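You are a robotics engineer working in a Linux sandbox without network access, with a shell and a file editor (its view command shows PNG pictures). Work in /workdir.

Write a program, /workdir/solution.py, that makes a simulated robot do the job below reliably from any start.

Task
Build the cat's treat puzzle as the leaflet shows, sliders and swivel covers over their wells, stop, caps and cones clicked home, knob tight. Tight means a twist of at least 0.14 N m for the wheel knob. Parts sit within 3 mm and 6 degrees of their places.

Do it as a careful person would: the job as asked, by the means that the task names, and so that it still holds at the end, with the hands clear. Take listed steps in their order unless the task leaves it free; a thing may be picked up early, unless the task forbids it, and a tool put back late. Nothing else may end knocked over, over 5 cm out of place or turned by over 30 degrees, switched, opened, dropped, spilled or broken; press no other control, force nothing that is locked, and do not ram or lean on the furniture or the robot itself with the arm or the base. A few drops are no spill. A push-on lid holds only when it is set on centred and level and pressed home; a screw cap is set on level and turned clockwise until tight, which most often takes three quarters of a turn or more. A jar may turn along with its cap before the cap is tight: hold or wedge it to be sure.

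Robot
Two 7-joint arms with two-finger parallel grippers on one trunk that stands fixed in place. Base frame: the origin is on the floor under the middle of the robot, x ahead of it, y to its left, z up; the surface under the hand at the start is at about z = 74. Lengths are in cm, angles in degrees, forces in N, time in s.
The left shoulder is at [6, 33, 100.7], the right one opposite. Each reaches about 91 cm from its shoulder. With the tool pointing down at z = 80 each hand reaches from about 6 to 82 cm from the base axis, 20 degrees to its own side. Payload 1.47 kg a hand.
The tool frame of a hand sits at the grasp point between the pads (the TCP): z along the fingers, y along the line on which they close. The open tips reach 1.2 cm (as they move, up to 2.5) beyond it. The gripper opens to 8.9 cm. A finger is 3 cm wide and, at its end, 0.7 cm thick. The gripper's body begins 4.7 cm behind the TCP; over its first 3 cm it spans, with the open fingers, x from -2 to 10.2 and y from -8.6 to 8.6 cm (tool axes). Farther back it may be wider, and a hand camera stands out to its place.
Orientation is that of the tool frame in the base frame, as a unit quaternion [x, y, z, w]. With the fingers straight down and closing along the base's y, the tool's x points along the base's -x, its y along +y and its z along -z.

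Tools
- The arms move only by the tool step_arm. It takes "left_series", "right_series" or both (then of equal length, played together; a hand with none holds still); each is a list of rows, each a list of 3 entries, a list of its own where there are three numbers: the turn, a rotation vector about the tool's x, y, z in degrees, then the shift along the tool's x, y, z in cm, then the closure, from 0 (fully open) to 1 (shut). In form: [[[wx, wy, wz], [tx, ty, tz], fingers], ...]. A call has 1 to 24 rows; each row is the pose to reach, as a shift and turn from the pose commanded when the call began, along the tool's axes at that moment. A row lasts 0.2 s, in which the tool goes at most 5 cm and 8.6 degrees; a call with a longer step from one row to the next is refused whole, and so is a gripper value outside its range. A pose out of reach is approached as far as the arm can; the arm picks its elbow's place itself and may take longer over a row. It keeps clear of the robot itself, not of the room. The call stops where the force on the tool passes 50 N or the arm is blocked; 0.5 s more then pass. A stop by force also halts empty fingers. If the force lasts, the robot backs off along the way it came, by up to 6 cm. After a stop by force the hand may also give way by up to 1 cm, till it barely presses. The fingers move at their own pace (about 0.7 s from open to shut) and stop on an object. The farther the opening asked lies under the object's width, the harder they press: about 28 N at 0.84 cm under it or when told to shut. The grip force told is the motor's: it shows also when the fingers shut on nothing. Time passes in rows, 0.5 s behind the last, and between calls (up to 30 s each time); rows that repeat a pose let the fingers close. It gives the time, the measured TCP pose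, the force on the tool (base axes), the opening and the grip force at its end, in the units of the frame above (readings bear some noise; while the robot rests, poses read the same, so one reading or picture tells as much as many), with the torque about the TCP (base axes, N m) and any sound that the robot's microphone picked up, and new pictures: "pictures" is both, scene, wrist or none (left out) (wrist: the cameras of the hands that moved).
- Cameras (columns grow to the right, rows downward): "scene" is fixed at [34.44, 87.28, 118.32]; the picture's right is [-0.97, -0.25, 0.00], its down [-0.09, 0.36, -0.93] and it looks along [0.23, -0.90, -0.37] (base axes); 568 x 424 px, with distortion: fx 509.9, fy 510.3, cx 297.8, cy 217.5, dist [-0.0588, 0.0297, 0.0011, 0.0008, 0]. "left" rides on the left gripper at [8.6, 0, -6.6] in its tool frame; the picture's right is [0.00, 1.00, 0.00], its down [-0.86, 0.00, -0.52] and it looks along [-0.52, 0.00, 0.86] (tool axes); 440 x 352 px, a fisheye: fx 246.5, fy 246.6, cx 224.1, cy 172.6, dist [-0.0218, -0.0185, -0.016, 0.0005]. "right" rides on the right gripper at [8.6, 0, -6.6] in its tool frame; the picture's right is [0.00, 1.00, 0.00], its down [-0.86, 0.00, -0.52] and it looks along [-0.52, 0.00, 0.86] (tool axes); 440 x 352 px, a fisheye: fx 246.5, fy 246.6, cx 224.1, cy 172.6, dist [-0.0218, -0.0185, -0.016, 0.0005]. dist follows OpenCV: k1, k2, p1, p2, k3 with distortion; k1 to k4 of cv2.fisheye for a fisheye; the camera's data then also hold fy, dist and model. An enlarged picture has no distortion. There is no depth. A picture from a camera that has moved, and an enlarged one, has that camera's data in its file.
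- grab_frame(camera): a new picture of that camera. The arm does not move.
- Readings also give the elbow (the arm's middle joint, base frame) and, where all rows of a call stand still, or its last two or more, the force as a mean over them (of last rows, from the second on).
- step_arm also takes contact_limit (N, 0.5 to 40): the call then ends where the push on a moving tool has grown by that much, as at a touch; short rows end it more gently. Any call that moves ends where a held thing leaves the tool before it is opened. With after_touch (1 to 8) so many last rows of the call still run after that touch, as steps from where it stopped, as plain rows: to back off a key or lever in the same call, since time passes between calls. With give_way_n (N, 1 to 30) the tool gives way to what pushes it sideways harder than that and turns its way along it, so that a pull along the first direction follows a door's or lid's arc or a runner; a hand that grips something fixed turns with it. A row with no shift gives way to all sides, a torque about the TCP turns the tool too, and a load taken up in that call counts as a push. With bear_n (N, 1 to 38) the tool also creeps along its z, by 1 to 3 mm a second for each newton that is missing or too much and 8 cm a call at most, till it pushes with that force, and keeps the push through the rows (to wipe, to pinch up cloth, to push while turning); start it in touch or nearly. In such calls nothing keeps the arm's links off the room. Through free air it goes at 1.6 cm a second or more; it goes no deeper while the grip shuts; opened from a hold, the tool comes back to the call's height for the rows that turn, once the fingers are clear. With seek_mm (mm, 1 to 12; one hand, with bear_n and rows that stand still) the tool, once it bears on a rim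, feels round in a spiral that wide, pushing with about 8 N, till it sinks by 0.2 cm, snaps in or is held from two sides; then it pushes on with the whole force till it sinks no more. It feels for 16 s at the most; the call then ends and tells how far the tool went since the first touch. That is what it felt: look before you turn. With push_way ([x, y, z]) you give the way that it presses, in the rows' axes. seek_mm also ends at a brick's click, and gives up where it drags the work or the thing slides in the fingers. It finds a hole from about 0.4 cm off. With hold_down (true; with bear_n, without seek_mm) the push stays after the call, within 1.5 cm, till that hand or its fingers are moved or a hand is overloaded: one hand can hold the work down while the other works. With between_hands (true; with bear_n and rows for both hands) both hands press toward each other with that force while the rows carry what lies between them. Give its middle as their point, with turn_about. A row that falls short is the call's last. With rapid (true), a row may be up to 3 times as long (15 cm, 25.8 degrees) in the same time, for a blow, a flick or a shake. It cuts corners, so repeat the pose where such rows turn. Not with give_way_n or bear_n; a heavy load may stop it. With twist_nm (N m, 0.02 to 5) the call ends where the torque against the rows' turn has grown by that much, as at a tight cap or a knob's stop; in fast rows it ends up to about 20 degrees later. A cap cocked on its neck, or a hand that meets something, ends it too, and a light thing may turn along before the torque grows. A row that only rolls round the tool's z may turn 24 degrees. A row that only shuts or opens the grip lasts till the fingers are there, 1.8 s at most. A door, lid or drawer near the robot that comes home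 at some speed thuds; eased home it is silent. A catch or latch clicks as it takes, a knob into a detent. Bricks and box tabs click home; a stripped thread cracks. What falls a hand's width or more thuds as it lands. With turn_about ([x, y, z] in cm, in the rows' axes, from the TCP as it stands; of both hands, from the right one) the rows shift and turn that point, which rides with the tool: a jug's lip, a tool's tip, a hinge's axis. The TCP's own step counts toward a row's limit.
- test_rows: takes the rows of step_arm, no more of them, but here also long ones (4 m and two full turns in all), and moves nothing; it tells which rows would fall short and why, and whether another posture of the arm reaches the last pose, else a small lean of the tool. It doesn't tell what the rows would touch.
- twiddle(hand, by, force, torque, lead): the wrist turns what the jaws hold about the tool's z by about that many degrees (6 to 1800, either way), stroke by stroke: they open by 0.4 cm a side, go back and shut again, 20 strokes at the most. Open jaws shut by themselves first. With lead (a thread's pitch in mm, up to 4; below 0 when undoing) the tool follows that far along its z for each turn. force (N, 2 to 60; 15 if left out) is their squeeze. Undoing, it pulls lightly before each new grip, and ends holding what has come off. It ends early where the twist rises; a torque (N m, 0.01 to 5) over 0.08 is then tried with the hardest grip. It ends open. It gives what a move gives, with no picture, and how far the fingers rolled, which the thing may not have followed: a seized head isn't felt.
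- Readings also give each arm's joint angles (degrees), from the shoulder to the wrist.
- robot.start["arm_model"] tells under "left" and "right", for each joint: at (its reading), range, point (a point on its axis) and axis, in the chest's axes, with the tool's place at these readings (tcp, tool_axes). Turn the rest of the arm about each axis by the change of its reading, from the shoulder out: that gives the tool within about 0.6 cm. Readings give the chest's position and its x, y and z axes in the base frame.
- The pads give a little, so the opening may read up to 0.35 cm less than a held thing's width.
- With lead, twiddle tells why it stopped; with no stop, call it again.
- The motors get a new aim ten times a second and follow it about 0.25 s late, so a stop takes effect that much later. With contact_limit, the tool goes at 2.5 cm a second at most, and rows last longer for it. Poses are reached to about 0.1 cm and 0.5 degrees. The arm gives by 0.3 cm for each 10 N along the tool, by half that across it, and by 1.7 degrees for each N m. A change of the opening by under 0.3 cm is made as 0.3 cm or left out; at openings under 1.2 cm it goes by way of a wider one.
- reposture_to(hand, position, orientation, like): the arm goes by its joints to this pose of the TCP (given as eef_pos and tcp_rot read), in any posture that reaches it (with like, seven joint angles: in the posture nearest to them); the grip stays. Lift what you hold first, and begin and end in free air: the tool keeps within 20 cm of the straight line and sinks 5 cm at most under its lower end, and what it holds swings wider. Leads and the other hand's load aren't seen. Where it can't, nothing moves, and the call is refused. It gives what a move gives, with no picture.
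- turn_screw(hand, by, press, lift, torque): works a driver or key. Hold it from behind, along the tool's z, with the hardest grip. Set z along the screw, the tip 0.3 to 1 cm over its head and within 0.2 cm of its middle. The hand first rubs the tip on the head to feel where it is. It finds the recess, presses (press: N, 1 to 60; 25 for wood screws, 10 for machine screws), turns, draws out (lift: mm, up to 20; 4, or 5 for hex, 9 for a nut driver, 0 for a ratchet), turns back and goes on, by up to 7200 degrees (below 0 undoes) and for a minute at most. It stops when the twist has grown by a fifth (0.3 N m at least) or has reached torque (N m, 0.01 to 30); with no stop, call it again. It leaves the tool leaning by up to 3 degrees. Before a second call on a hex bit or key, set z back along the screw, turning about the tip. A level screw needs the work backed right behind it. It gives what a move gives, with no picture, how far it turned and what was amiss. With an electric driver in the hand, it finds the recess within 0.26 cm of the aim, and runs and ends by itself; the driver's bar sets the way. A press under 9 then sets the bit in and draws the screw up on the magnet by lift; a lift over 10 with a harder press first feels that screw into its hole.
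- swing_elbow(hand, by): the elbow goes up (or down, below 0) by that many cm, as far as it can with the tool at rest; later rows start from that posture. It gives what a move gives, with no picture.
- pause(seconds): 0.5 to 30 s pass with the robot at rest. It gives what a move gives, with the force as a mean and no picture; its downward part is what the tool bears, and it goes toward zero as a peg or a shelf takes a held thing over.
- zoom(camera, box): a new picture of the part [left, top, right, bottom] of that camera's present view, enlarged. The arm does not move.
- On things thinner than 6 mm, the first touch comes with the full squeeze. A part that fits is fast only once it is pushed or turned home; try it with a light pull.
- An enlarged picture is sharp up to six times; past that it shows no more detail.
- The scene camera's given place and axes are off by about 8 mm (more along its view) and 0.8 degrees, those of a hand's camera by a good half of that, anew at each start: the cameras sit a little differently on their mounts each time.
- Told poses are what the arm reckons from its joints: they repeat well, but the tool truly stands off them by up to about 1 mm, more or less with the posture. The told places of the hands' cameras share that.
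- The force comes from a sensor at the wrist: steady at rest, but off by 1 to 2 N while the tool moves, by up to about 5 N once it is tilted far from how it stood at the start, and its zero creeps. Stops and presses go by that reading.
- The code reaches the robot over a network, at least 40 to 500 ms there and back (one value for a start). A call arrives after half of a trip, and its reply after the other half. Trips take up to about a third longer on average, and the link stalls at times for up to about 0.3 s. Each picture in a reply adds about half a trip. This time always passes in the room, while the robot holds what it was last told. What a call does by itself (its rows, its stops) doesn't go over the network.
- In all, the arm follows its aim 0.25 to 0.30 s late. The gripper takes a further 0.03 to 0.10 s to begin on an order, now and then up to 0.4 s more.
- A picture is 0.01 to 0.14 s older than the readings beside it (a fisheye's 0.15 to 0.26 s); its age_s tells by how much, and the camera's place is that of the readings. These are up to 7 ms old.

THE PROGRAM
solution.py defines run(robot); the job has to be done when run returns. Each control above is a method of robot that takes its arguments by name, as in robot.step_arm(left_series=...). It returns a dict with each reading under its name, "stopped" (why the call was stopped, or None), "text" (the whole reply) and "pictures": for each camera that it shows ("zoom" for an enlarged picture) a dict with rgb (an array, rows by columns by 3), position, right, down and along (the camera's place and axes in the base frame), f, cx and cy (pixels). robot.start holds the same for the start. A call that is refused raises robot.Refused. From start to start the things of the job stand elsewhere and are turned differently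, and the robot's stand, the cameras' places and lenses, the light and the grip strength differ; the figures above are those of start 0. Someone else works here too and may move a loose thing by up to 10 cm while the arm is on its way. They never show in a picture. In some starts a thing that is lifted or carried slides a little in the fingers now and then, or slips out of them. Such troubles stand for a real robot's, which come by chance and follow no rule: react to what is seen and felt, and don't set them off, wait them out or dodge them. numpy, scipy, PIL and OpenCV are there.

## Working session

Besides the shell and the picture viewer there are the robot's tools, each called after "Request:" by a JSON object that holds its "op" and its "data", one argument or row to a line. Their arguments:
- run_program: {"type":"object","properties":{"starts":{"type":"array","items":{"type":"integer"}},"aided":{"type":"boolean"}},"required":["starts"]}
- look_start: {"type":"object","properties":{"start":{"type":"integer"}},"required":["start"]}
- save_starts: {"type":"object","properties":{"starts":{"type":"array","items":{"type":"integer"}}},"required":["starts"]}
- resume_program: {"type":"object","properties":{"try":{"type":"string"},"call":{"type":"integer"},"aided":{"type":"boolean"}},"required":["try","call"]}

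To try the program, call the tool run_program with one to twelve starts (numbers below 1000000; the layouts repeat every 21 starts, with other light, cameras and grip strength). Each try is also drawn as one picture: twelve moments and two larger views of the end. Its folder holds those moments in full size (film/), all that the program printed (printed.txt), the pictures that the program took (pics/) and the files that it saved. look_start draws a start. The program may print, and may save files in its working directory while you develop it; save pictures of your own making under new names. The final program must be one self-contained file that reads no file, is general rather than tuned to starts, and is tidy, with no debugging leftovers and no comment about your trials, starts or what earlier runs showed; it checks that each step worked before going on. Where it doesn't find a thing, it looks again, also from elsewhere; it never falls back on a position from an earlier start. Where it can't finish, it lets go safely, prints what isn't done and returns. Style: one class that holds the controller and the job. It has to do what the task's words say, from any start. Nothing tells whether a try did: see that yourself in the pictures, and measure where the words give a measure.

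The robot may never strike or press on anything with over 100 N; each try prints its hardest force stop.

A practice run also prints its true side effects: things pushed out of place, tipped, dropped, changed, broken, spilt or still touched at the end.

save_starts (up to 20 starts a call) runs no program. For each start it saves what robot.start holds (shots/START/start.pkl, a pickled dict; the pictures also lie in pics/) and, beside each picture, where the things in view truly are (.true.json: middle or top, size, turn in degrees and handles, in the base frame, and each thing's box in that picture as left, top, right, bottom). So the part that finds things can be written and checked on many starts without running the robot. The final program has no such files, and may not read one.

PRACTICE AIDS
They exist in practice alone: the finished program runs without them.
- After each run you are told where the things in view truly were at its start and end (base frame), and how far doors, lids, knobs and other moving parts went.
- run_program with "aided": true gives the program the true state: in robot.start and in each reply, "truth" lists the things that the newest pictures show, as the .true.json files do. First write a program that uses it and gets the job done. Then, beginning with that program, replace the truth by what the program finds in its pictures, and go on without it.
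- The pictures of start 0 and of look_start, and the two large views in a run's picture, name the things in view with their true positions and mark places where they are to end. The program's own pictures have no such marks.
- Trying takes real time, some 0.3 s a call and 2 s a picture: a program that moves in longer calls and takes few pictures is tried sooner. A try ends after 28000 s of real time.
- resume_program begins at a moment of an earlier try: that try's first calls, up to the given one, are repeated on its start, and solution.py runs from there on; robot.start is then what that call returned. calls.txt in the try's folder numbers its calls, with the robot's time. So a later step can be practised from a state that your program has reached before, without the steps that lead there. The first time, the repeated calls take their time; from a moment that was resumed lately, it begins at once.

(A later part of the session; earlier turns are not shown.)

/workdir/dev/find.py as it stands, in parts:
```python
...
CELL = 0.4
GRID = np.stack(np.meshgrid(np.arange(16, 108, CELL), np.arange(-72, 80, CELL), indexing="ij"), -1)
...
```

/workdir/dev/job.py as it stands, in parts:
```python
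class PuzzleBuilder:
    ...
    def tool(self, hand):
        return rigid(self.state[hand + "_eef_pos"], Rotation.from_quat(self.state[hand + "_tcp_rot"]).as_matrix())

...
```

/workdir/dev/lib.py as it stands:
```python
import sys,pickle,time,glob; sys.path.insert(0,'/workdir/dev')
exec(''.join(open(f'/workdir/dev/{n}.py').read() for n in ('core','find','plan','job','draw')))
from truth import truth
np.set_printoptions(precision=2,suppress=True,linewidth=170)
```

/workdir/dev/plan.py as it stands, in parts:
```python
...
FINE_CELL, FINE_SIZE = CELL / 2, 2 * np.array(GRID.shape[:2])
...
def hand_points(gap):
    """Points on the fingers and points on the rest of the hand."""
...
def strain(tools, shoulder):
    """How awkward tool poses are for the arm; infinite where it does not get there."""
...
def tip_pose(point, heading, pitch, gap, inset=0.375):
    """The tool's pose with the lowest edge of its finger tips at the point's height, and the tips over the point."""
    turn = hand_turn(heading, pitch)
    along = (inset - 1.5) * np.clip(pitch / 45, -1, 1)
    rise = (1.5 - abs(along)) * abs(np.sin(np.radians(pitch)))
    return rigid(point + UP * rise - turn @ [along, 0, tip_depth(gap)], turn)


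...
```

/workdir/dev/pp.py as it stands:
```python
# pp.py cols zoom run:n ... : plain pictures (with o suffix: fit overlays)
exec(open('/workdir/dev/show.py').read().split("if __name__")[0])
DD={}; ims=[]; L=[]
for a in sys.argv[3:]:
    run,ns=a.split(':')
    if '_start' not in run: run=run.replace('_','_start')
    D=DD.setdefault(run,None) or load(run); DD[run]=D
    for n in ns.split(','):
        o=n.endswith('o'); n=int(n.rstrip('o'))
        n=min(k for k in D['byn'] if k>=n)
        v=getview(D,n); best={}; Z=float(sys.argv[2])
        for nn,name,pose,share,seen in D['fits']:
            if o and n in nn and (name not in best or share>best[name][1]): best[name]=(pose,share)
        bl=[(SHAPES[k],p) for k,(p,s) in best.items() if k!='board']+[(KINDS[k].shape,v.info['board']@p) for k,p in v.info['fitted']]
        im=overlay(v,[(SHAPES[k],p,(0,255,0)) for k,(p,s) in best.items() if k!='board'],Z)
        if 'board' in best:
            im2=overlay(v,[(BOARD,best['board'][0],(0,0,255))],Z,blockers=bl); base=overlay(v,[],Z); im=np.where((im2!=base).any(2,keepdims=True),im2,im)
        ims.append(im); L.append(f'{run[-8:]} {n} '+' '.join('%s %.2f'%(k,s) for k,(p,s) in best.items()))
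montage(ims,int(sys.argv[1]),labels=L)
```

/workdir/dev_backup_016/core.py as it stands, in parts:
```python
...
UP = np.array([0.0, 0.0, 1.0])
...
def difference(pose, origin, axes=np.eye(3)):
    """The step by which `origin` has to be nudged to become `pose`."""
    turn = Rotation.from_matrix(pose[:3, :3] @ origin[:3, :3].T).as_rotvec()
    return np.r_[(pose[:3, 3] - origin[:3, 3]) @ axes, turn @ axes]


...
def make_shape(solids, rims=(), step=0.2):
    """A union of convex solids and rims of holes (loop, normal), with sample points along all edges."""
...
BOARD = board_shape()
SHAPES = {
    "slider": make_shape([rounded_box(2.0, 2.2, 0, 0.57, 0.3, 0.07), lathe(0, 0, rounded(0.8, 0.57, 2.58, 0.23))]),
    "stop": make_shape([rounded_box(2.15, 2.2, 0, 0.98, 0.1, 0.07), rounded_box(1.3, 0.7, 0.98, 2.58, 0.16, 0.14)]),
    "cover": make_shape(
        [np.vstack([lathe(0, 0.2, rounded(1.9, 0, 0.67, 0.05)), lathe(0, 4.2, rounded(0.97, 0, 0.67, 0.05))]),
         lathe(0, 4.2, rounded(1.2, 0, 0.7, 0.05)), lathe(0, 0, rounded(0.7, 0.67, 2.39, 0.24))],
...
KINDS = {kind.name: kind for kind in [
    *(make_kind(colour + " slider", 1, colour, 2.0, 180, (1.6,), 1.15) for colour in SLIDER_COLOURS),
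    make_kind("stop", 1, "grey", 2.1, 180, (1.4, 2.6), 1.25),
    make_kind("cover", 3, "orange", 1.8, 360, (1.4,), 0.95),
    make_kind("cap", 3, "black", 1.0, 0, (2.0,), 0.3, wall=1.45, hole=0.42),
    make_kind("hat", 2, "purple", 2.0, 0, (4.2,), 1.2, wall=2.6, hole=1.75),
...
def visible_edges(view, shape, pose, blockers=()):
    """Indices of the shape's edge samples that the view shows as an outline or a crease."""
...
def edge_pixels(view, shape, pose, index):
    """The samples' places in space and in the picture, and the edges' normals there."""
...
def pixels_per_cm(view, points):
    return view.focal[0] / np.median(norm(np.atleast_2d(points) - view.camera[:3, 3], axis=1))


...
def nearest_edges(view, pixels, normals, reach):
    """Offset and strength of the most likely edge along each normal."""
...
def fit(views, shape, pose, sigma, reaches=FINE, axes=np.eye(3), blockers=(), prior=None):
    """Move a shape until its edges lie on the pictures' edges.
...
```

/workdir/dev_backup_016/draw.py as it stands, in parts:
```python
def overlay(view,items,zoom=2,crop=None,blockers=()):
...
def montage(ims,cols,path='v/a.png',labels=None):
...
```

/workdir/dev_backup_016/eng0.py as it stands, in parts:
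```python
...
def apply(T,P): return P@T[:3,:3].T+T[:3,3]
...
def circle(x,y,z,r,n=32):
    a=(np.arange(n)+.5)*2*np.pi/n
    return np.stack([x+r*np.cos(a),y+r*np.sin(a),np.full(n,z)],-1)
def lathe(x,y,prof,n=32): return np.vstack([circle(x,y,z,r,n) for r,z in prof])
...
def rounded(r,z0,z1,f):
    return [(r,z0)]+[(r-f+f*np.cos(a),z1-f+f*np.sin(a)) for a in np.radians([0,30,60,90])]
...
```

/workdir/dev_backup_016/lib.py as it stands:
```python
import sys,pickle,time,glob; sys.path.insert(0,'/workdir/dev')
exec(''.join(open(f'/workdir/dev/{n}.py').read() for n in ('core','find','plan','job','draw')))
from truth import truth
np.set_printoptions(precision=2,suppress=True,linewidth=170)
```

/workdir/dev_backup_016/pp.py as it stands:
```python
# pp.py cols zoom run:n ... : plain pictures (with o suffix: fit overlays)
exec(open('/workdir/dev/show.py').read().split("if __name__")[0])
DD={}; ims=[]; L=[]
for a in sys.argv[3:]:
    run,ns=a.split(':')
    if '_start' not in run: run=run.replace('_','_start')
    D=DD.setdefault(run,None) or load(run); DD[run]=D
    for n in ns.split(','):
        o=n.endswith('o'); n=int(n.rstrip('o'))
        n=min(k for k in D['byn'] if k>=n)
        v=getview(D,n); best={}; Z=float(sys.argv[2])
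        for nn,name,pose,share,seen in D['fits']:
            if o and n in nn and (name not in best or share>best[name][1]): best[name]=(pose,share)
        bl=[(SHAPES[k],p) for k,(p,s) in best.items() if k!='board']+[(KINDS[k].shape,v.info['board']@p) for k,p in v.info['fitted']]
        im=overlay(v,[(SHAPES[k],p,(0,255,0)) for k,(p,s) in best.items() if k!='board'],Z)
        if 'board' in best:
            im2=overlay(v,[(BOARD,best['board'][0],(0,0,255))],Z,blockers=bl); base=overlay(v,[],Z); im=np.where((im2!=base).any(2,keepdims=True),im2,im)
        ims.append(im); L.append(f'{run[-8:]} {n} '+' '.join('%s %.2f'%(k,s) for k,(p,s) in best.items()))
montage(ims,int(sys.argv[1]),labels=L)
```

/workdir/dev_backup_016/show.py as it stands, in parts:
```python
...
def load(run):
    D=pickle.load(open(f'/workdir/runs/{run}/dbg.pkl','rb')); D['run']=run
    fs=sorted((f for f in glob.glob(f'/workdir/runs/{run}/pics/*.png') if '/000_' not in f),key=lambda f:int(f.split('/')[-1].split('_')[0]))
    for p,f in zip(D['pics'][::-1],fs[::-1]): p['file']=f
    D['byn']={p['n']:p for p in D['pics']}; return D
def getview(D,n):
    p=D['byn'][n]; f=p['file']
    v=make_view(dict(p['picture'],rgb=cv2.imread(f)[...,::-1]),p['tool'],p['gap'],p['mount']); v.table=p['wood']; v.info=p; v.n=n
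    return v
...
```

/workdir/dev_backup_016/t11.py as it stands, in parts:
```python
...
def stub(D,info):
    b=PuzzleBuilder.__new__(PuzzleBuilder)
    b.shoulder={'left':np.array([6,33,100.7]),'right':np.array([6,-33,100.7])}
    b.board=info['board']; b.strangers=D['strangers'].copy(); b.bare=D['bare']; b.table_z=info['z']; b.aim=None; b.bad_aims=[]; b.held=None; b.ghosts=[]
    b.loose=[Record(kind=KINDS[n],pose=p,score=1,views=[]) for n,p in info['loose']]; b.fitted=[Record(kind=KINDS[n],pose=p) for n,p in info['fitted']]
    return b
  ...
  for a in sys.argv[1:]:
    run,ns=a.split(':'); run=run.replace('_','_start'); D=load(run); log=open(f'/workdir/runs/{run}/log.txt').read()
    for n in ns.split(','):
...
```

View /workdir/v/a.png

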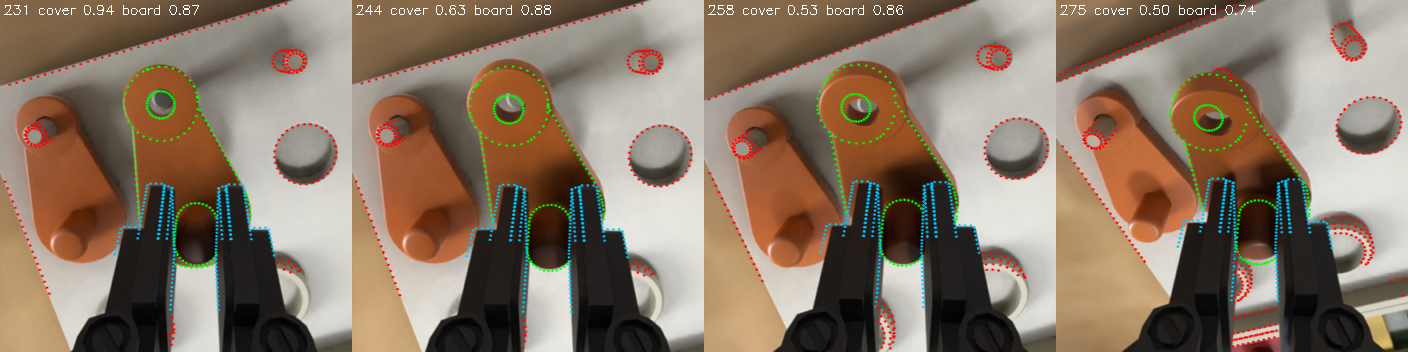

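```bash
cd /workdir; python3 - <<'E'
import glob,re,collections
for f in sorted(glob.glob('runs/01[27]_*/log.txt')):
    s=open(f).read(); out=[]
    for blk in s.split('\n== ')[1:]:
        L=re.findall(r'LOWERED ([a-z ]+) (True|False) beside (\S+) left (\S+) calls (\d+)',blk)
        if L: out.append(L[0][0].split()[-1][:3]+':'+''.join(('%s'%l[4] if l[1]=='True' else 'x') for l in L))
    print(f[5:16],' '.join(out),[l[6:20] for l in s.split('\n') if l.startswith('calib')])
E
cat > dev/t18.py <<'E'
exec(open('/workdir/dev/t11.py').read().rsplit('if __name__',1)[0])
D=load(sys.argv[1]); ims=[]; L=[]
for n in map(int,sys.argv[2:]):
    v=getview(D,n); best={}
    for ns,name,pose,share,seen in D['fits']:
        if n in ns and (name not in best or share>best[name][1]): best[name]=(pose,share)
    k=next(k for k in best if k!='board'); p=best[k][0]; c=apply(p,KINDS[k if k!='slider' else 'red slider'].pivot)
    im=overlay(v,[(SHAPES[k],p,(0,255,0))],2,crop=(c,200)); im2=overlay(v,[(BOARD,best['board'][0],(0,0,255))],2,crop=(c,200)); base=overlay(v,[],2,crop=(c,200))
    ims.append(np.where((im2!=base).any(2,keepdims=True),im2,im)); L.append(str(n))
montage(ims,4,labels=L)
E
python3 dev/t18.py 017_start8 212 231 329 348
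```

```text
012_start0/ sli:1 sli:3 sli:1 sli:1 sto:1 cov:1 cov:3 cov:1 cap:3 cap:3 cap:4 hat:1 hat:1 con:4 con:1 con:x1 con:1 whe:3 kno:7 ['right z 74.02 ', 'left z 74.01 [']
012_start10 sli:x1 sli:3 sli:1 sli:1 sto:1 cov:1 cov:6 cov:6 cap:6 cap:5 cap:5 hat:1 hat:1 con:x1 con:3 con:x1 con:x1 whe:1 kno:8 ['right z 73.99 ', 'left z 74.01 [']
012_start2/ sli:1 sli:1 sli:3 sli:1 sto:x1 cov:1 cov:1 cov:4 cap:6 cap:5 cap:7 hat:1 hat:1 con:1 con:6 con:1 con:1 whe:3 kno:7 ['right z 73.95 ', 'left z 73.99 [']
012_start6/ sli:x1 sli:1 sli:x1 sli:1 sto:1 cov:1 cov:1 cov:1 cap:6 cap:1 cap:3 hat:1 hat:1 con:x3 con:3 con:1 con:x1 whe:1 kno:9 ['right z 73.99 ', 'left z 74.07 [']
017_start11 sli:x1 sli:1 sli:1 sli:x1 sto:1 cov:1 cov:1 cov:1 cap:7 cap:6 cap:1 hat:1 hat:1 con:xxx3 con:3 con:6 con:x1 whe:1 kno:10 ['right z 73.98 ', 'left z 73.99 [']
017_start12 sli:1 sli:1 sli:x1 sli:1 sto:1 cov:4 cov:1 cov:x1 cap:7 cap:5 cap:4 hat:1 hat:1 con:1 con:1 con:3 con:5 whe:3 kno:9 ['right z 74.03 ', 'left z 74.05 [']
017_start8/ sli:1 sli:x1 sli:1 sli:1 sto:x3 cov:1 cov:xxxxxx1 cov:xxxxxx1 cap:6 cap:5 cap:8 hat:1 hat:1 con:7 con:1 con:1 con:6 whe:1 kno:7 ['right z 73.99 ', 'left z 74.09 [']
017_start9/ sli:1 sli:1 sli:3 ['right z 74.01 ', 'left z 74.01 [']
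```

View /workdir/v/a.png

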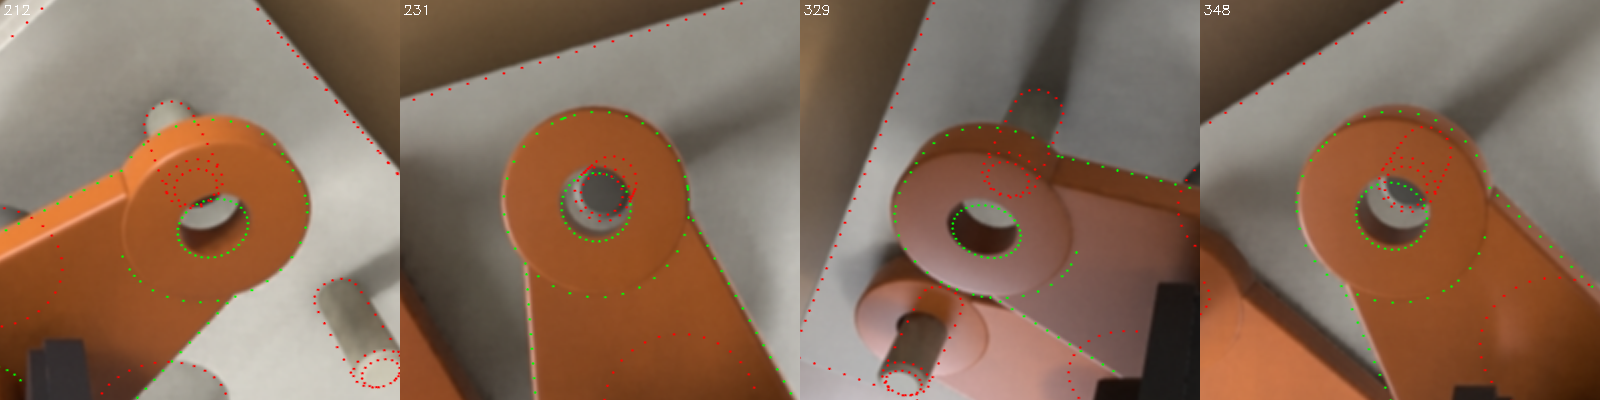

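```bash
cd /workdir; cat > dev/t19.py <<'E'
exec(open('/workdir/dev/t11.py').read().rsplit('if __name__',1)[0])
import re
S=SHAPES['cover']; eye=Record(**{**vars(S),'weight':S.weight*((S.points[:,1]>3.0)&(S.owner!=0))}); hole=Record(**{**vars(S),'weight':S.weight*(S.owner<0)})
for run in sys.argv[1:]:
    D=load(run); log=open(f'/workdir/runs/{run}/log.txt').read()
    for blk in log.split('\n== ')[1:]:
        if not blk.startswith('cover'): continue
        first=blk.split('LOWERED cover')[0]; n=int(re.findall(r'held #(\d+)',first)[-1]); res=blk.split('LOWERED cover')[1].split('\n')[0]
        v=getview(D,n); p=max((f for f in D['fits'] if n in f[0] and f[1]=='cover'),key=lambda f:f[3])[2]; out=[]
        for sh in (eye,hole):
            r=fit([v],sh,p,(1,1,1e-3,1e-3,1e-3,1e-3),(0.15,0.1,0.08,0.05),axes=p[:3,:3]); out.append(apply(inv(p)@r.pose,(0,0,0))[:2])
        print(run[-7:],n,*out,'cam',apply(inv(p),v.camera[:3,3]).round(0),re.sub(r'beside.*calls|gave.*board|\[[-\d ]+\]$','',res))
E
python3 dev/t19.py 012_start0 012_start10 012_start2 012_start6 017_start8 017_start11 017_start12
```

```text
_start0 190 [-0.    0.09] [-0.    0.09] cam [ 6.  4. 12.]  True  1  [0.02 -0.07] pitch 10 
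_start0 211 [-0.05  0.1 ] [-0.05  0.11] cam [ 0.  9. 11.]  True  3  [-0.01 -0.01] pitch 0 
_start0 234 [-0. -0.] [-0.02 -0.01] cam [-2. -9. 11.]  True  1  [-0.01 -0.05] pitch 0 
start10 212 [-0.04  0.02] [-0.04  0.01] cam [ 2.  7. 12.]  True  1  [-0.01 0.08] pitch 10 
start10 231 [ 0.02 -0.02] [ 0.02 -0.02] cam [ 3.  6. 12.]  True  6  [0.06 -0.11] pitch 11 
start10 255 [0. 0.] [-0.  0.] cam [ 2.  1. 14.]  True  6  [0.01 0.02] pitch 36 
_start2 210 [-0.   -0.02] [-0.01  0.03] cam [ 6. -6. 10.]  True  1  [0.05 -0.02] pitch 0 
_start2 229 [ 0.04 -0.01] [0.03 0.01] cam [ 4.  7. 10.]  True  1  [0.03 0.04] pitch 0 
_start2 248 [-0.01 -0.01] [-0.  0.] cam [ 8.  0. 10.]  True  4  [0.04 -0.02] pitch 1 Traceback (most recent call last):
  File "/workdir/dev/t19.py", line 8, in <module>
    first=blk.split('LOWERED cover')[0]; n=int(re.findall(r'held #(\d+)',first)[-1]); res=blk.split('LOWERED cover')[1].split('\n')[0]
                                               ~~~~~~~~~~~~~~~~~~~~~~~~~~~~~~~~^^^^
IndexError: list index out of range
```

```bash
cd /workdir; sed -i "s/if not blk.startswith('cover'): continue/if not blk.startswith('cover') or 'LOWERED cover' not in blk: continue/" dev/t19.py; python3 dev/t19.py 012_start6 017_start8 017_start11 017_start12; python3 dev/t18.py 012_start0 190 211 234; cp v/a.png v/b.png; python3 dev/show.py 012_start0 3 1.1 190 211 234; python3 -c "
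import cv2,numpy as np
a=cv2.imread('/workdir/v/a.png');b=cv2.imread('/workdir/v/b.png');w=max(a.shape[1],b.shape[1])
cv2.imwrite('/workdir/v/a.png',np.vstack([np.pad(x,((0,0),(0,w-x.shape[1]),(0,0))) for x in (a,b)]))"
```

```text
_start6 213 [-0.03 -0.02] [-0.03 -0.02] cam [-0.  1. 14.]  True  1  [0.00 -0.04] pitch 40 
_start6 234 [ 0.1 -0. ] [ 0.1 -0. ] cam [ 6.  6. 10.]  True  1  [0.02 0.01] pitch 1 
_start6 255 [-0.04  0.03] [-0.05  0.03] cam [-6.  6. 10.]  True  1  [-0.03 0.08] pitch -1 
_start8 212 [-0.02  0.06] [-0.03  0.06] cam [-6.  6. 10.]  True  1  [0.08 -0.02] pitch -0 
_start8 231 [-0.    0.07] [0.01 0.06] cam [ 1.  5. 13.]  False  9  [-0.01 -0.27] pitch 20 
_start8 348 [0.06 0.06] [0.05 0.05] cam [ 4.  6. 12.]  False  10  [-0.05 -0.11] pitch 11 
start11 209 [-0.07 -0.01] [-0.06 -0.01] cam [ 0.  7. 12.]  True  1  [0.02 0.03] pitch 10 
start11 228 [-0.11  0.05] [-0.08  0.04] cam [-0.  7. 12.]  True  1  [0.01 0.09] pitch 10 
start11 251 [-0.06 -0.02] [-0.06 -0.01] cam [ 5.  1. 13.]  True  1  [0.06 0.02] pitch 21 
start12 341 [-0.05  0.07] [-0.06  0.07] cam [-2.  8.  9.]  True  4  [0.03 -0.06] pitch -0 
start12 363 [-0.04  0.05] [-0.04  0.04] cam [-4.  7. 10.]  True  1  [0.03 0.00] pitch 0 
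start12 383 [-0.06  0.1 ] [-0.06  0.1 ] cam [ 6.  3. 11.]  False  4  [0.05 -0.03] pitch 12 
```

View /workdir/v/a.png

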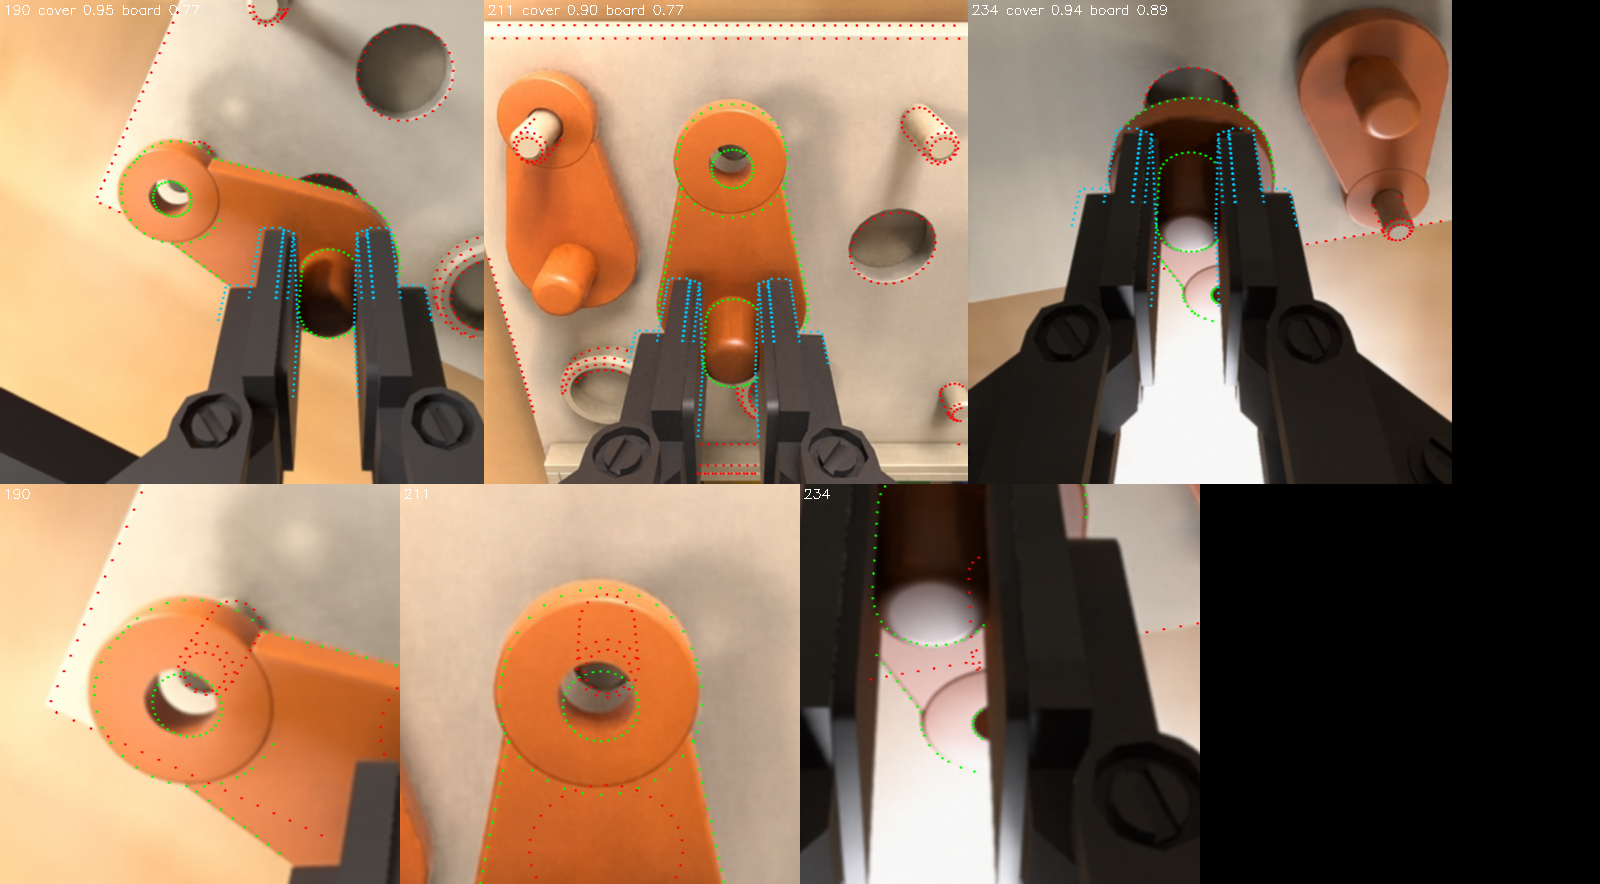

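```bash
cd /workdir; cat > dev/t20.py <<'E'
exec(open('/workdir/dev/t11.py').read().rsplit('if __name__',1)[0])
import re
data=[]
for run in '012_start0 012_start10 012_start2 012_start6 017_start8 017_start11 017_start12'.split():
    D=load(run); log=open(f'/workdir/runs/{run}/log.txt').read()
    for blk in log.split('\n== ')[1:]:
        if not blk.startswith('cover') or 'LOWERED cover' not in blk: continue
        first=blk.split('LOWERED cover')[0]
        for n in (int(re.findall(r'held #(\d+)',first)[-1]),int(re.findall(r'inspect #(\d+)',first)[-1])):
            data.append([getview(D,n),max((f for f in D['fits'] if n in f[0] and f[1]=='cover'),key=lambda f:f[3])[2]])
P=dict(hy=0,hr=.7,ht=2.39,py=.2,pr=1.9,th=.67,sr=.97,er=1.2,et=.7,r=.445)
def shape(p): return make_shape([np.vstack([lathe(0,p['py'],rounded(p['pr'],0,p['th'],.05)),lathe(0,4.2,rounded(p['sr'],0,p['th'],.05))]),lathe(0,4.2,rounded(p['er'],0,p['et'],.05)),lathe(0,p['hy'],rounded(p['hr'],p['th'],p['ht'],.24))],[(circle(0,4.2,p['et'],p['r']),UP)])
def score(p,keep=False):
    s=shape(p); tot=0
    for d in data:
        v,pose=d; r=fit([v],s,pose,(.3,.3,.15,2,2,3),(.15,.1,.06,.05)); idx=visible_edges(v,s,r.pose); pts,px,nr=edge_pixels(v,s,r.pose,idx); sc=pixels_per_cm(v,pts)
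        off,st=nearest_edges(v,px,nr,.1*sc); tot+=np.average((st>2.5)*np.exp(-(off/sc/.025)**2),weights=s.weight[idx])
    return tot/len(data)
best=score(P); print(best,flush=True)
for step in (.08,.04,.02):
    for k in P:
        for sg in (-1,1):
            moved=False
            while True:
                q={**P,k:round(P[k]+sg*step*(.4 if k in('r','hr','er','et') else 1),3)}; s=score(q)
                if s<best+.002: break
                P,best,moved=q,s,True
            if moved: break
    print(step,round(best,3),P,flush=True)
E
time python3 dev/t20.py
```

```text
0.7925791382902946
0.08 0.796 {'hy': 0, 'hr': 0.7, 'ht': 2.39, 'py': 0.2, 'pr': 1.9, 'th': 0.67, 'sr': 0.97, 'er': 1.2, 'et': 0.668, 'r': 0.445}
0.04 0.796 {'hy': 0, 'hr': 0.7, 'ht': 2.39, 'py': 0.2, 'pr': 1.9, 'th': 0.67, 'sr': 0.97, 'er': 1.2, 'et': 0.668, 'r': 0.445}
0.02 0.81 {'hy': 0, 'hr': 0.7, 'ht': 2.39, 'py': 0.2, 'pr': 1.9, 'th': 0.67, 'sr': 0.97, 'er': 1.208, 'et': 0.668, 'r': 0.453}
real	0m24.074s
user	0m23.818s
sys	0m0.157s
```

```bash
cd /workdir; cat > dev/t19.py <<'E'
exec(open('/workdir/dev/t11.py').read().rsplit('if __name__',1)[0])
import re
S=SHAPES['cover']; eye=Record(**{**vars(S),'weight':S.weight*((S.points[:,1]>3.0)&(S.owner!=0))}); heavy=Record(**{**vars(S),'weight':S.weight*(1+3*((S.points[:,1]>3.0)&(S.owner!=0)))})
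for run in sys.argv[1:]:
    D=load(run); log=open(f'/workdir/runs/{run}/log.txt').read()
    for blk in log.split('\n== ')[1:]:
        if not blk.startswith('cover') or 'LOWERED cover' not in blk: continue
        first=blk.split('LOWERED cover')[0]; n=int(re.findall(r'held #(\d+)',first)[-1]); res=blk.split('LOWERED cover')[1].split('\n')[0]
        v=getview(D,n); p0=max((f for f in D['fits'] if n in f[0] and f[1]=='cover'),key=lambda f:f[3])[2]; out=[]; ax=v.tool[:3,:3]
        for k,(sh,sig) in enumerate(((None,0),(S,(.3,.1,.2,1,3,3)),(S,(.3,.3,.3,3,3,3)),(heavy,(.3,.1,.2,1,3,3)))):
            r=fit([v],sh,p0,sig,axes=ax) if sh else Record(pose=p0); p=r.pose
            r2=fit([v],eye,p,(1,1,1e-3,1e-3,1e-3,1e-3),(0.15,0.1,0.08,0.05),axes=p[:3,:3]); out.append('%5.2f %5.2f'%tuple(apply(inv(p)@r2.pose,(0,0,0))[:2]))
            if k>1: d=difference(p,p0,ax); out.append('(%5.2f %5.2f %5.2f %4.1f %4.1f %4.1f)'%(*d[:3],*np.degrees(d[3:])))
        print(run[-3:],n,' | '.join(out))
E
python3 dev/t19.py 012_start0 012_start10 012_start6 017_start8 017_start11 017_start12
```

```text
rt0 190 -0.00  0.09 |  0.00  0.00 |  0.00  0.00 | ( 0.07 -0.06 -0.04  0.0 -0.0  0.0) |  0.00  0.00 | ( 0.08 -0.06 -0.05 -0.1 -0.1 -0.1)
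rt0 211 -0.05  0.10 |  0.00 -0.00 |  0.00 -0.00 | ( 0.10 -0.05  0.00  0.1  0.0 -0.0) |  0.00 -0.00 | ( 0.10 -0.05 -0.00 -0.0 -0.1 -0.0)
rt0 234 -0.00 -0.00 | -0.01 -0.01 | -0.00 -0.01 | ( 0.03 -0.00 -0.03  0.4  0.0  0.0) | -0.00 -0.01 | ( 0.03 -0.00 -0.03  0.3  0.1 -0.0)
t10 212 -0.04  0.02 | -0.00  0.01 | -0.00  0.01 | ( 0.02 -0.03 -0.05 -0.0  0.1 -0.1) | -0.00  0.00 | ( 0.04 -0.02 -0.08 -0.0 -0.1 -0.2)
t10 231  0.02 -0.02 | -0.00 -0.00 | -0.00 -0.00 | ( 0.01  0.04 -0.04  0.3 -0.1  0.1) | -0.00 -0.00 | ( 0.01  0.04 -0.04  0.2  0.0  0.1)
t10 255  0.00  0.00 | -0.00  0.01 | -0.00  0.01 | ( 0.01  0.02  0.00  0.9  0.1  0.7) | -0.00  0.00 | ( 0.03  0.01 -0.01  0.2  0.6  0.1)
rt6 213 -0.03 -0.02 |  0.00 -0.00 |  0.00 -0.00 | ( 0.02 -0.04 -0.08  0.0 -0.0  0.0) |  0.00  0.00 | ( 0.02 -0.03 -0.07 -0.0 -0.1 -0.0)
rt6 234  0.10 -0.00 |  0.00  0.00 |  0.00  0.00 | ( 0.07  0.07  0.00  0.1 -0.0  0.1) |  0.00  0.00 | ( 0.07  0.07  0.00  0.1  0.1  0.1)
rt6 255 -0.04  0.03 | -0.00  0.00 | -0.00  0.00 | ( 0.06 -0.02 -0.03  0.1 -0.0  0.1) | -0.00  0.00 | ( 0.06 -0.02 -0.04  0.0 -0.3  0.1)
rt8 212 -0.02  0.06 | -0.00  0.00 | -0.00  0.00 | ( 0.06  0.02 -0.01  0.1  0.0  0.0) | -0.00  0.00 | ( 0.06  0.01 -0.02  0.0 -0.3  0.1)
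rt8 231 -0.00  0.07 |  0.00  0.00 |  0.00  0.00 | ( 0.10 -0.02 -0.07  1.2 -0.1  0.5) |  0.00  0.00 | ( 0.11 -0.02 -0.08  0.7 -0.0  0.3)
rt8 348  0.06  0.06 | -0.00  0.00 | -0.00  0.00 | ( 0.09  0.03 -0.02  0.4  0.0  0.2) | -0.00 -0.00 | ( 0.10  0.03 -0.03  0.2  0.1  0.1)
t11 209 -0.07 -0.01 |  0.00 -0.00 |  0.00 -0.00 | ( 0.01 -0.07 -0.06 -0.1  0.1 -0.0) |  0.00 -0.00 | ( 0.01 -0.07 -0.07 -0.2 -0.0 -0.1)
t11 228 -0.11  0.05 | -0.00  0.00 | -0.00 -0.00 | ( 0.07 -0.13 -0.03  0.8  0.1  0.0) |  0.00  0.00 | ( 0.08 -0.06 -0.08 -0.0 -0.4 -1.0)
t11 251 -0.06 -0.02 | -0.00  0.00 | -0.00  0.00 | (-0.04  0.02 -0.05  0.1  0.2  0.1) | -0.00  0.00 | (-0.03  0.02 -0.05 -0.1  0.1 -0.0)
t12 341 -0.05  0.07 | -0.00  0.00 | -0.00  0.00 | ( 0.09 -0.04 -0.04  0.3  0.1 -0.0) | -0.00  0.00 | ( 0.09 -0.04 -0.04  0.0  0.0 -0.0)
t12 363 -0.04  0.05 | -0.00  0.00 | -0.00  0.00 | ( 0.07 -0.02 -0.04  0.2  0.2 -0.1) | -0.00  0.00 | ( 0.07 -0.02 -0.04 -0.0  0.1 -0.1)
t12 383 -0.06  0.10 |  0.00  0.00 |  0.00  0.00 | ( 0.04 -0.09 -0.06 -0.1  0.1  0.0) |  0.00  0.00 | ( 0.04 -0.09 -0.07 -0.1 -0.1 -0.1)
```

```bash
cd /workdir; sed -i "s/v=make_view(dict(p\['picture'\],rgb=/v=make_view(dict(p['picture'],position=apply(p['tool'],CAMERA),rgb=/" dev/show.py; python3 dev/t19.py 017_start8 017_start12; python3 - <<'E'
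exec(open('/workdir/dev/show.py').read().split("if __name__")[0])
D=load('017_start8')
for n in (209,210,212,213,228,231,348): p=D['byn'][n]; print(n,p['picture']['position'],apply(inv(p['tool']),p['picture']['position']))
E
python3 dev/t18.py 017_start8 212 231 329 348; grep -E '^(calib|stock)' runs/017_start8/log.txt | cut -c1-100
```

```text
rt8 212 -0.00  0.00 | -0.00  0.00 | -0.00  0.00 | ( 0.00 -0.00 -0.00  0.0  0.0  0.0) | -0.00  0.00 | ( 0.00 -0.00 -0.01 -0.0 -0.2  0.1)
rt8 231  0.00  0.00 |  0.00  0.00 |  0.00  0.00 | ( 0.00 -0.01 -0.00  1.1 -0.1  0.5) |  0.00 -0.00 | ( 0.01 -0.01 -0.01  0.6 -0.2  0.3)
rt8 348 -0.00  0.00 | -0.00  0.00 | -0.00  0.00 | (-0.00 -0.00  0.00  0.3 -0.0  0.1) | -0.00  0.00 | ( 0.00 -0.00 -0.01  0.2  0.1  0.1)
t12 341 -0.00  0.00 | -0.00  0.00 | -0.00  0.00 | ( 0.00 -0.00 -0.00  0.4  0.1  0.0) |  0.00  0.00 | ( 0.00 -0.00 -0.01  0.1  0.0 -0.0)
t12 363 -0.00  0.00 | -0.00  0.00 | -0.00  0.00 | ( 0.00  0.00  0.00  0.2  0.3 -0.1) | -0.00  0.00 | ( 0.00  0.00 -0.00 -0.0  0.1 -0.1)
t12 383  0.00  0.00 |  0.00  0.00 |  0.00  0.00 | (-0.00 -0.00  0.00  0.0  0.0  0.0) |  0.00  0.00 | ( 0.01  0.00 -0.01 -0.1 -0.1 -0.1)
209 [76.42 17.68 90.08] [ 8.64  0.01 -6.62]
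210 [76.42 17.68 90.08] [ 8.64  0.01 -6.62]
212 [76.4  17.86 88.84] [ 8.66  0.02 -6.61]
213 [76.4  17.86 88.86] [ 8.66  0.02 -6.63]
228 [75.67  5.41 92.83] [ 8.68 -0.01 -6.61]
231 [75.37  5.38 91.91] [ 8.7  -0.01 -6.67]
348 [76.27 -1.54 90.7 ] [ 8.69  0.03 -6.62]
calib right z 73.99 [0.15 -0.05 -0.33][0.1 0.4 0.2] [65.99 -0.52 76.19]
calib left z 74.09 [0.23 0.07 0.11][0.2 0.2 -0.4] [66.13 -0.56 76.30]
stock 19 hat(48,-30)0.96 whe(75,-25)0.95 hat(81,0)0.94 con(63,-36)0.92 con(80,-37)0.92 cap(45,22)0.9
```

View /workdir/v/a.png

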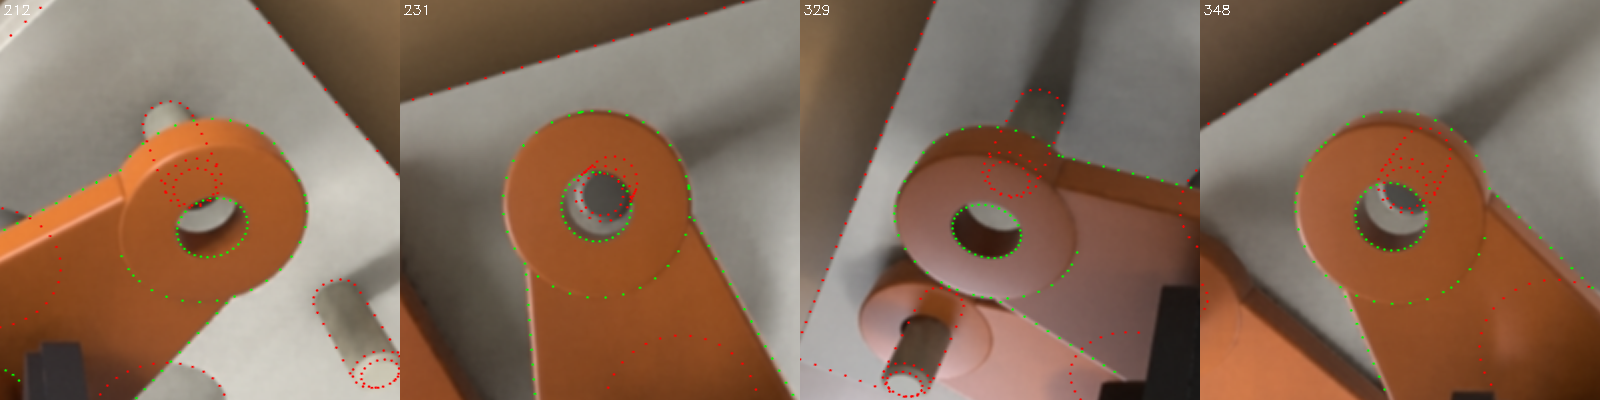

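```bash
cd /workdir; cat > dev/t17.py <<'E'
exec(open('/workdir/dev/t11.py').read().rsplit('if __name__',1)[0])
from scipy.spatial import cKDTree
for run,pt in (('017_start9',None),('017_start12',(84.4,32.6))):
    D=load(run); info=next(p for p in D['pics'] if len(p['loose'])>10); b=stub(D,info); sh=b.shoulder['left']
    p=np.r_[pt or (87.65,26.97),75.15]; H=b.strangers-74
    ij=np.argwhere(H>1); xy=GRID[0,0]-CELL/2+(ij+.5)*FINE_CELL; h=H[tuple(ij.T)]; near=norm(xy-p[:2],axis=1)<22; xy,h=xy[near],h[near]
    pts=np.vstack([np.c_[xy[h>=z],np.full((h>=z).sum(),74+z)] for z in np.arange(1,30,.5)]); T=cKDTree(pts)
    print(run)
    for pitch in range(10,61,5):
        row=[]
        for hd in range(-70,41,10):
            t=tip_pose(p,hd,pitch,1.6); s=strain(t,sh); d=T.query(apply(t,np.vstack(hand_points(2.4))))[0].min()
            row.append('%4.1f/%-3.0f'%(d,min(s,99)) if np.isfinite(s) and d>.25 else '   .    ')
        print(pitch,' '.join(row))
E
python3 dev/t17.py; ls runs/017_start9/film; python3 dev/pp.py 3 1.2 017_start9:158o,160o,162o
```

```text
017_start9
10    .        .        .        .        .        .        .        .        .        .        .        .    
15    .        .        .        .        .        .        .        .        .        .        .        .    
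20    .        .        .        .        .        .        .        .        .        .        .        .    
25    .        .        .        .        .        .        .        .        .        .        .        .    
30    .        .        .        .        .        .        .        .        .        .        .        .    
35    .        .        .        .      0.3/4      .        .        .        .        .        .        .    
40    .        .        .        .      0.6/5      .        .        .        .        .        .        .    
45    .        .        .        .      0.6/16   0.4/29     .        .        .        .        .        .    
50    .        .        .        .      0.5/44   0.6/68     .        .        .        .        .        .    
55    .        .        .        .      0.3/88   1.0/99     .        .        .        .        .        .    
60    .        .        .        .        .      1.4/99   0.4/99     .        .        .        .        .    
017_start12
10    .        .        .        .        .        .        .        .        .        .        .        .    
15    .        .        .        .        .        .        .        .        .        .        .        .    
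20    .        .        .        .        .        .        .        .        .        .        .        .    
25    .        .        .        .        .        .        .        .        .        .        .        .    
30    .        .        .        .        .        .        .        .        .        .        .        .    
35    .        .        .        .        .        .        .        .        .      0.5/4    0.3/3      .    
40    .        .        .        .        .        .        .        .      0.5/27   0.8/18   0.4/8      .    
45    .        .        .        .        .        .        .        .      0.9/65   1.0/49   0.7/28     .    
50    .        .        .        .        .        .        .      0.6/99   1.0/99   1.3/96   0.7/63     .    
55    .        .        .        .        .        .        .      0.8/99   1.1/99   1.4/99   0.6/99     .    
60    .        .        .        .        .        .      0.3/99   0.9/99   1.2/99   1.4/99   0.4/99     .    
00_0s.png
01_27s.png
02_55s.png
03_99s.png
04_131s.png
05_166s.png
06_206s.png
07_257s.png
08_325s.png
09_461s.png
10_579s.png
11_681s.png
```

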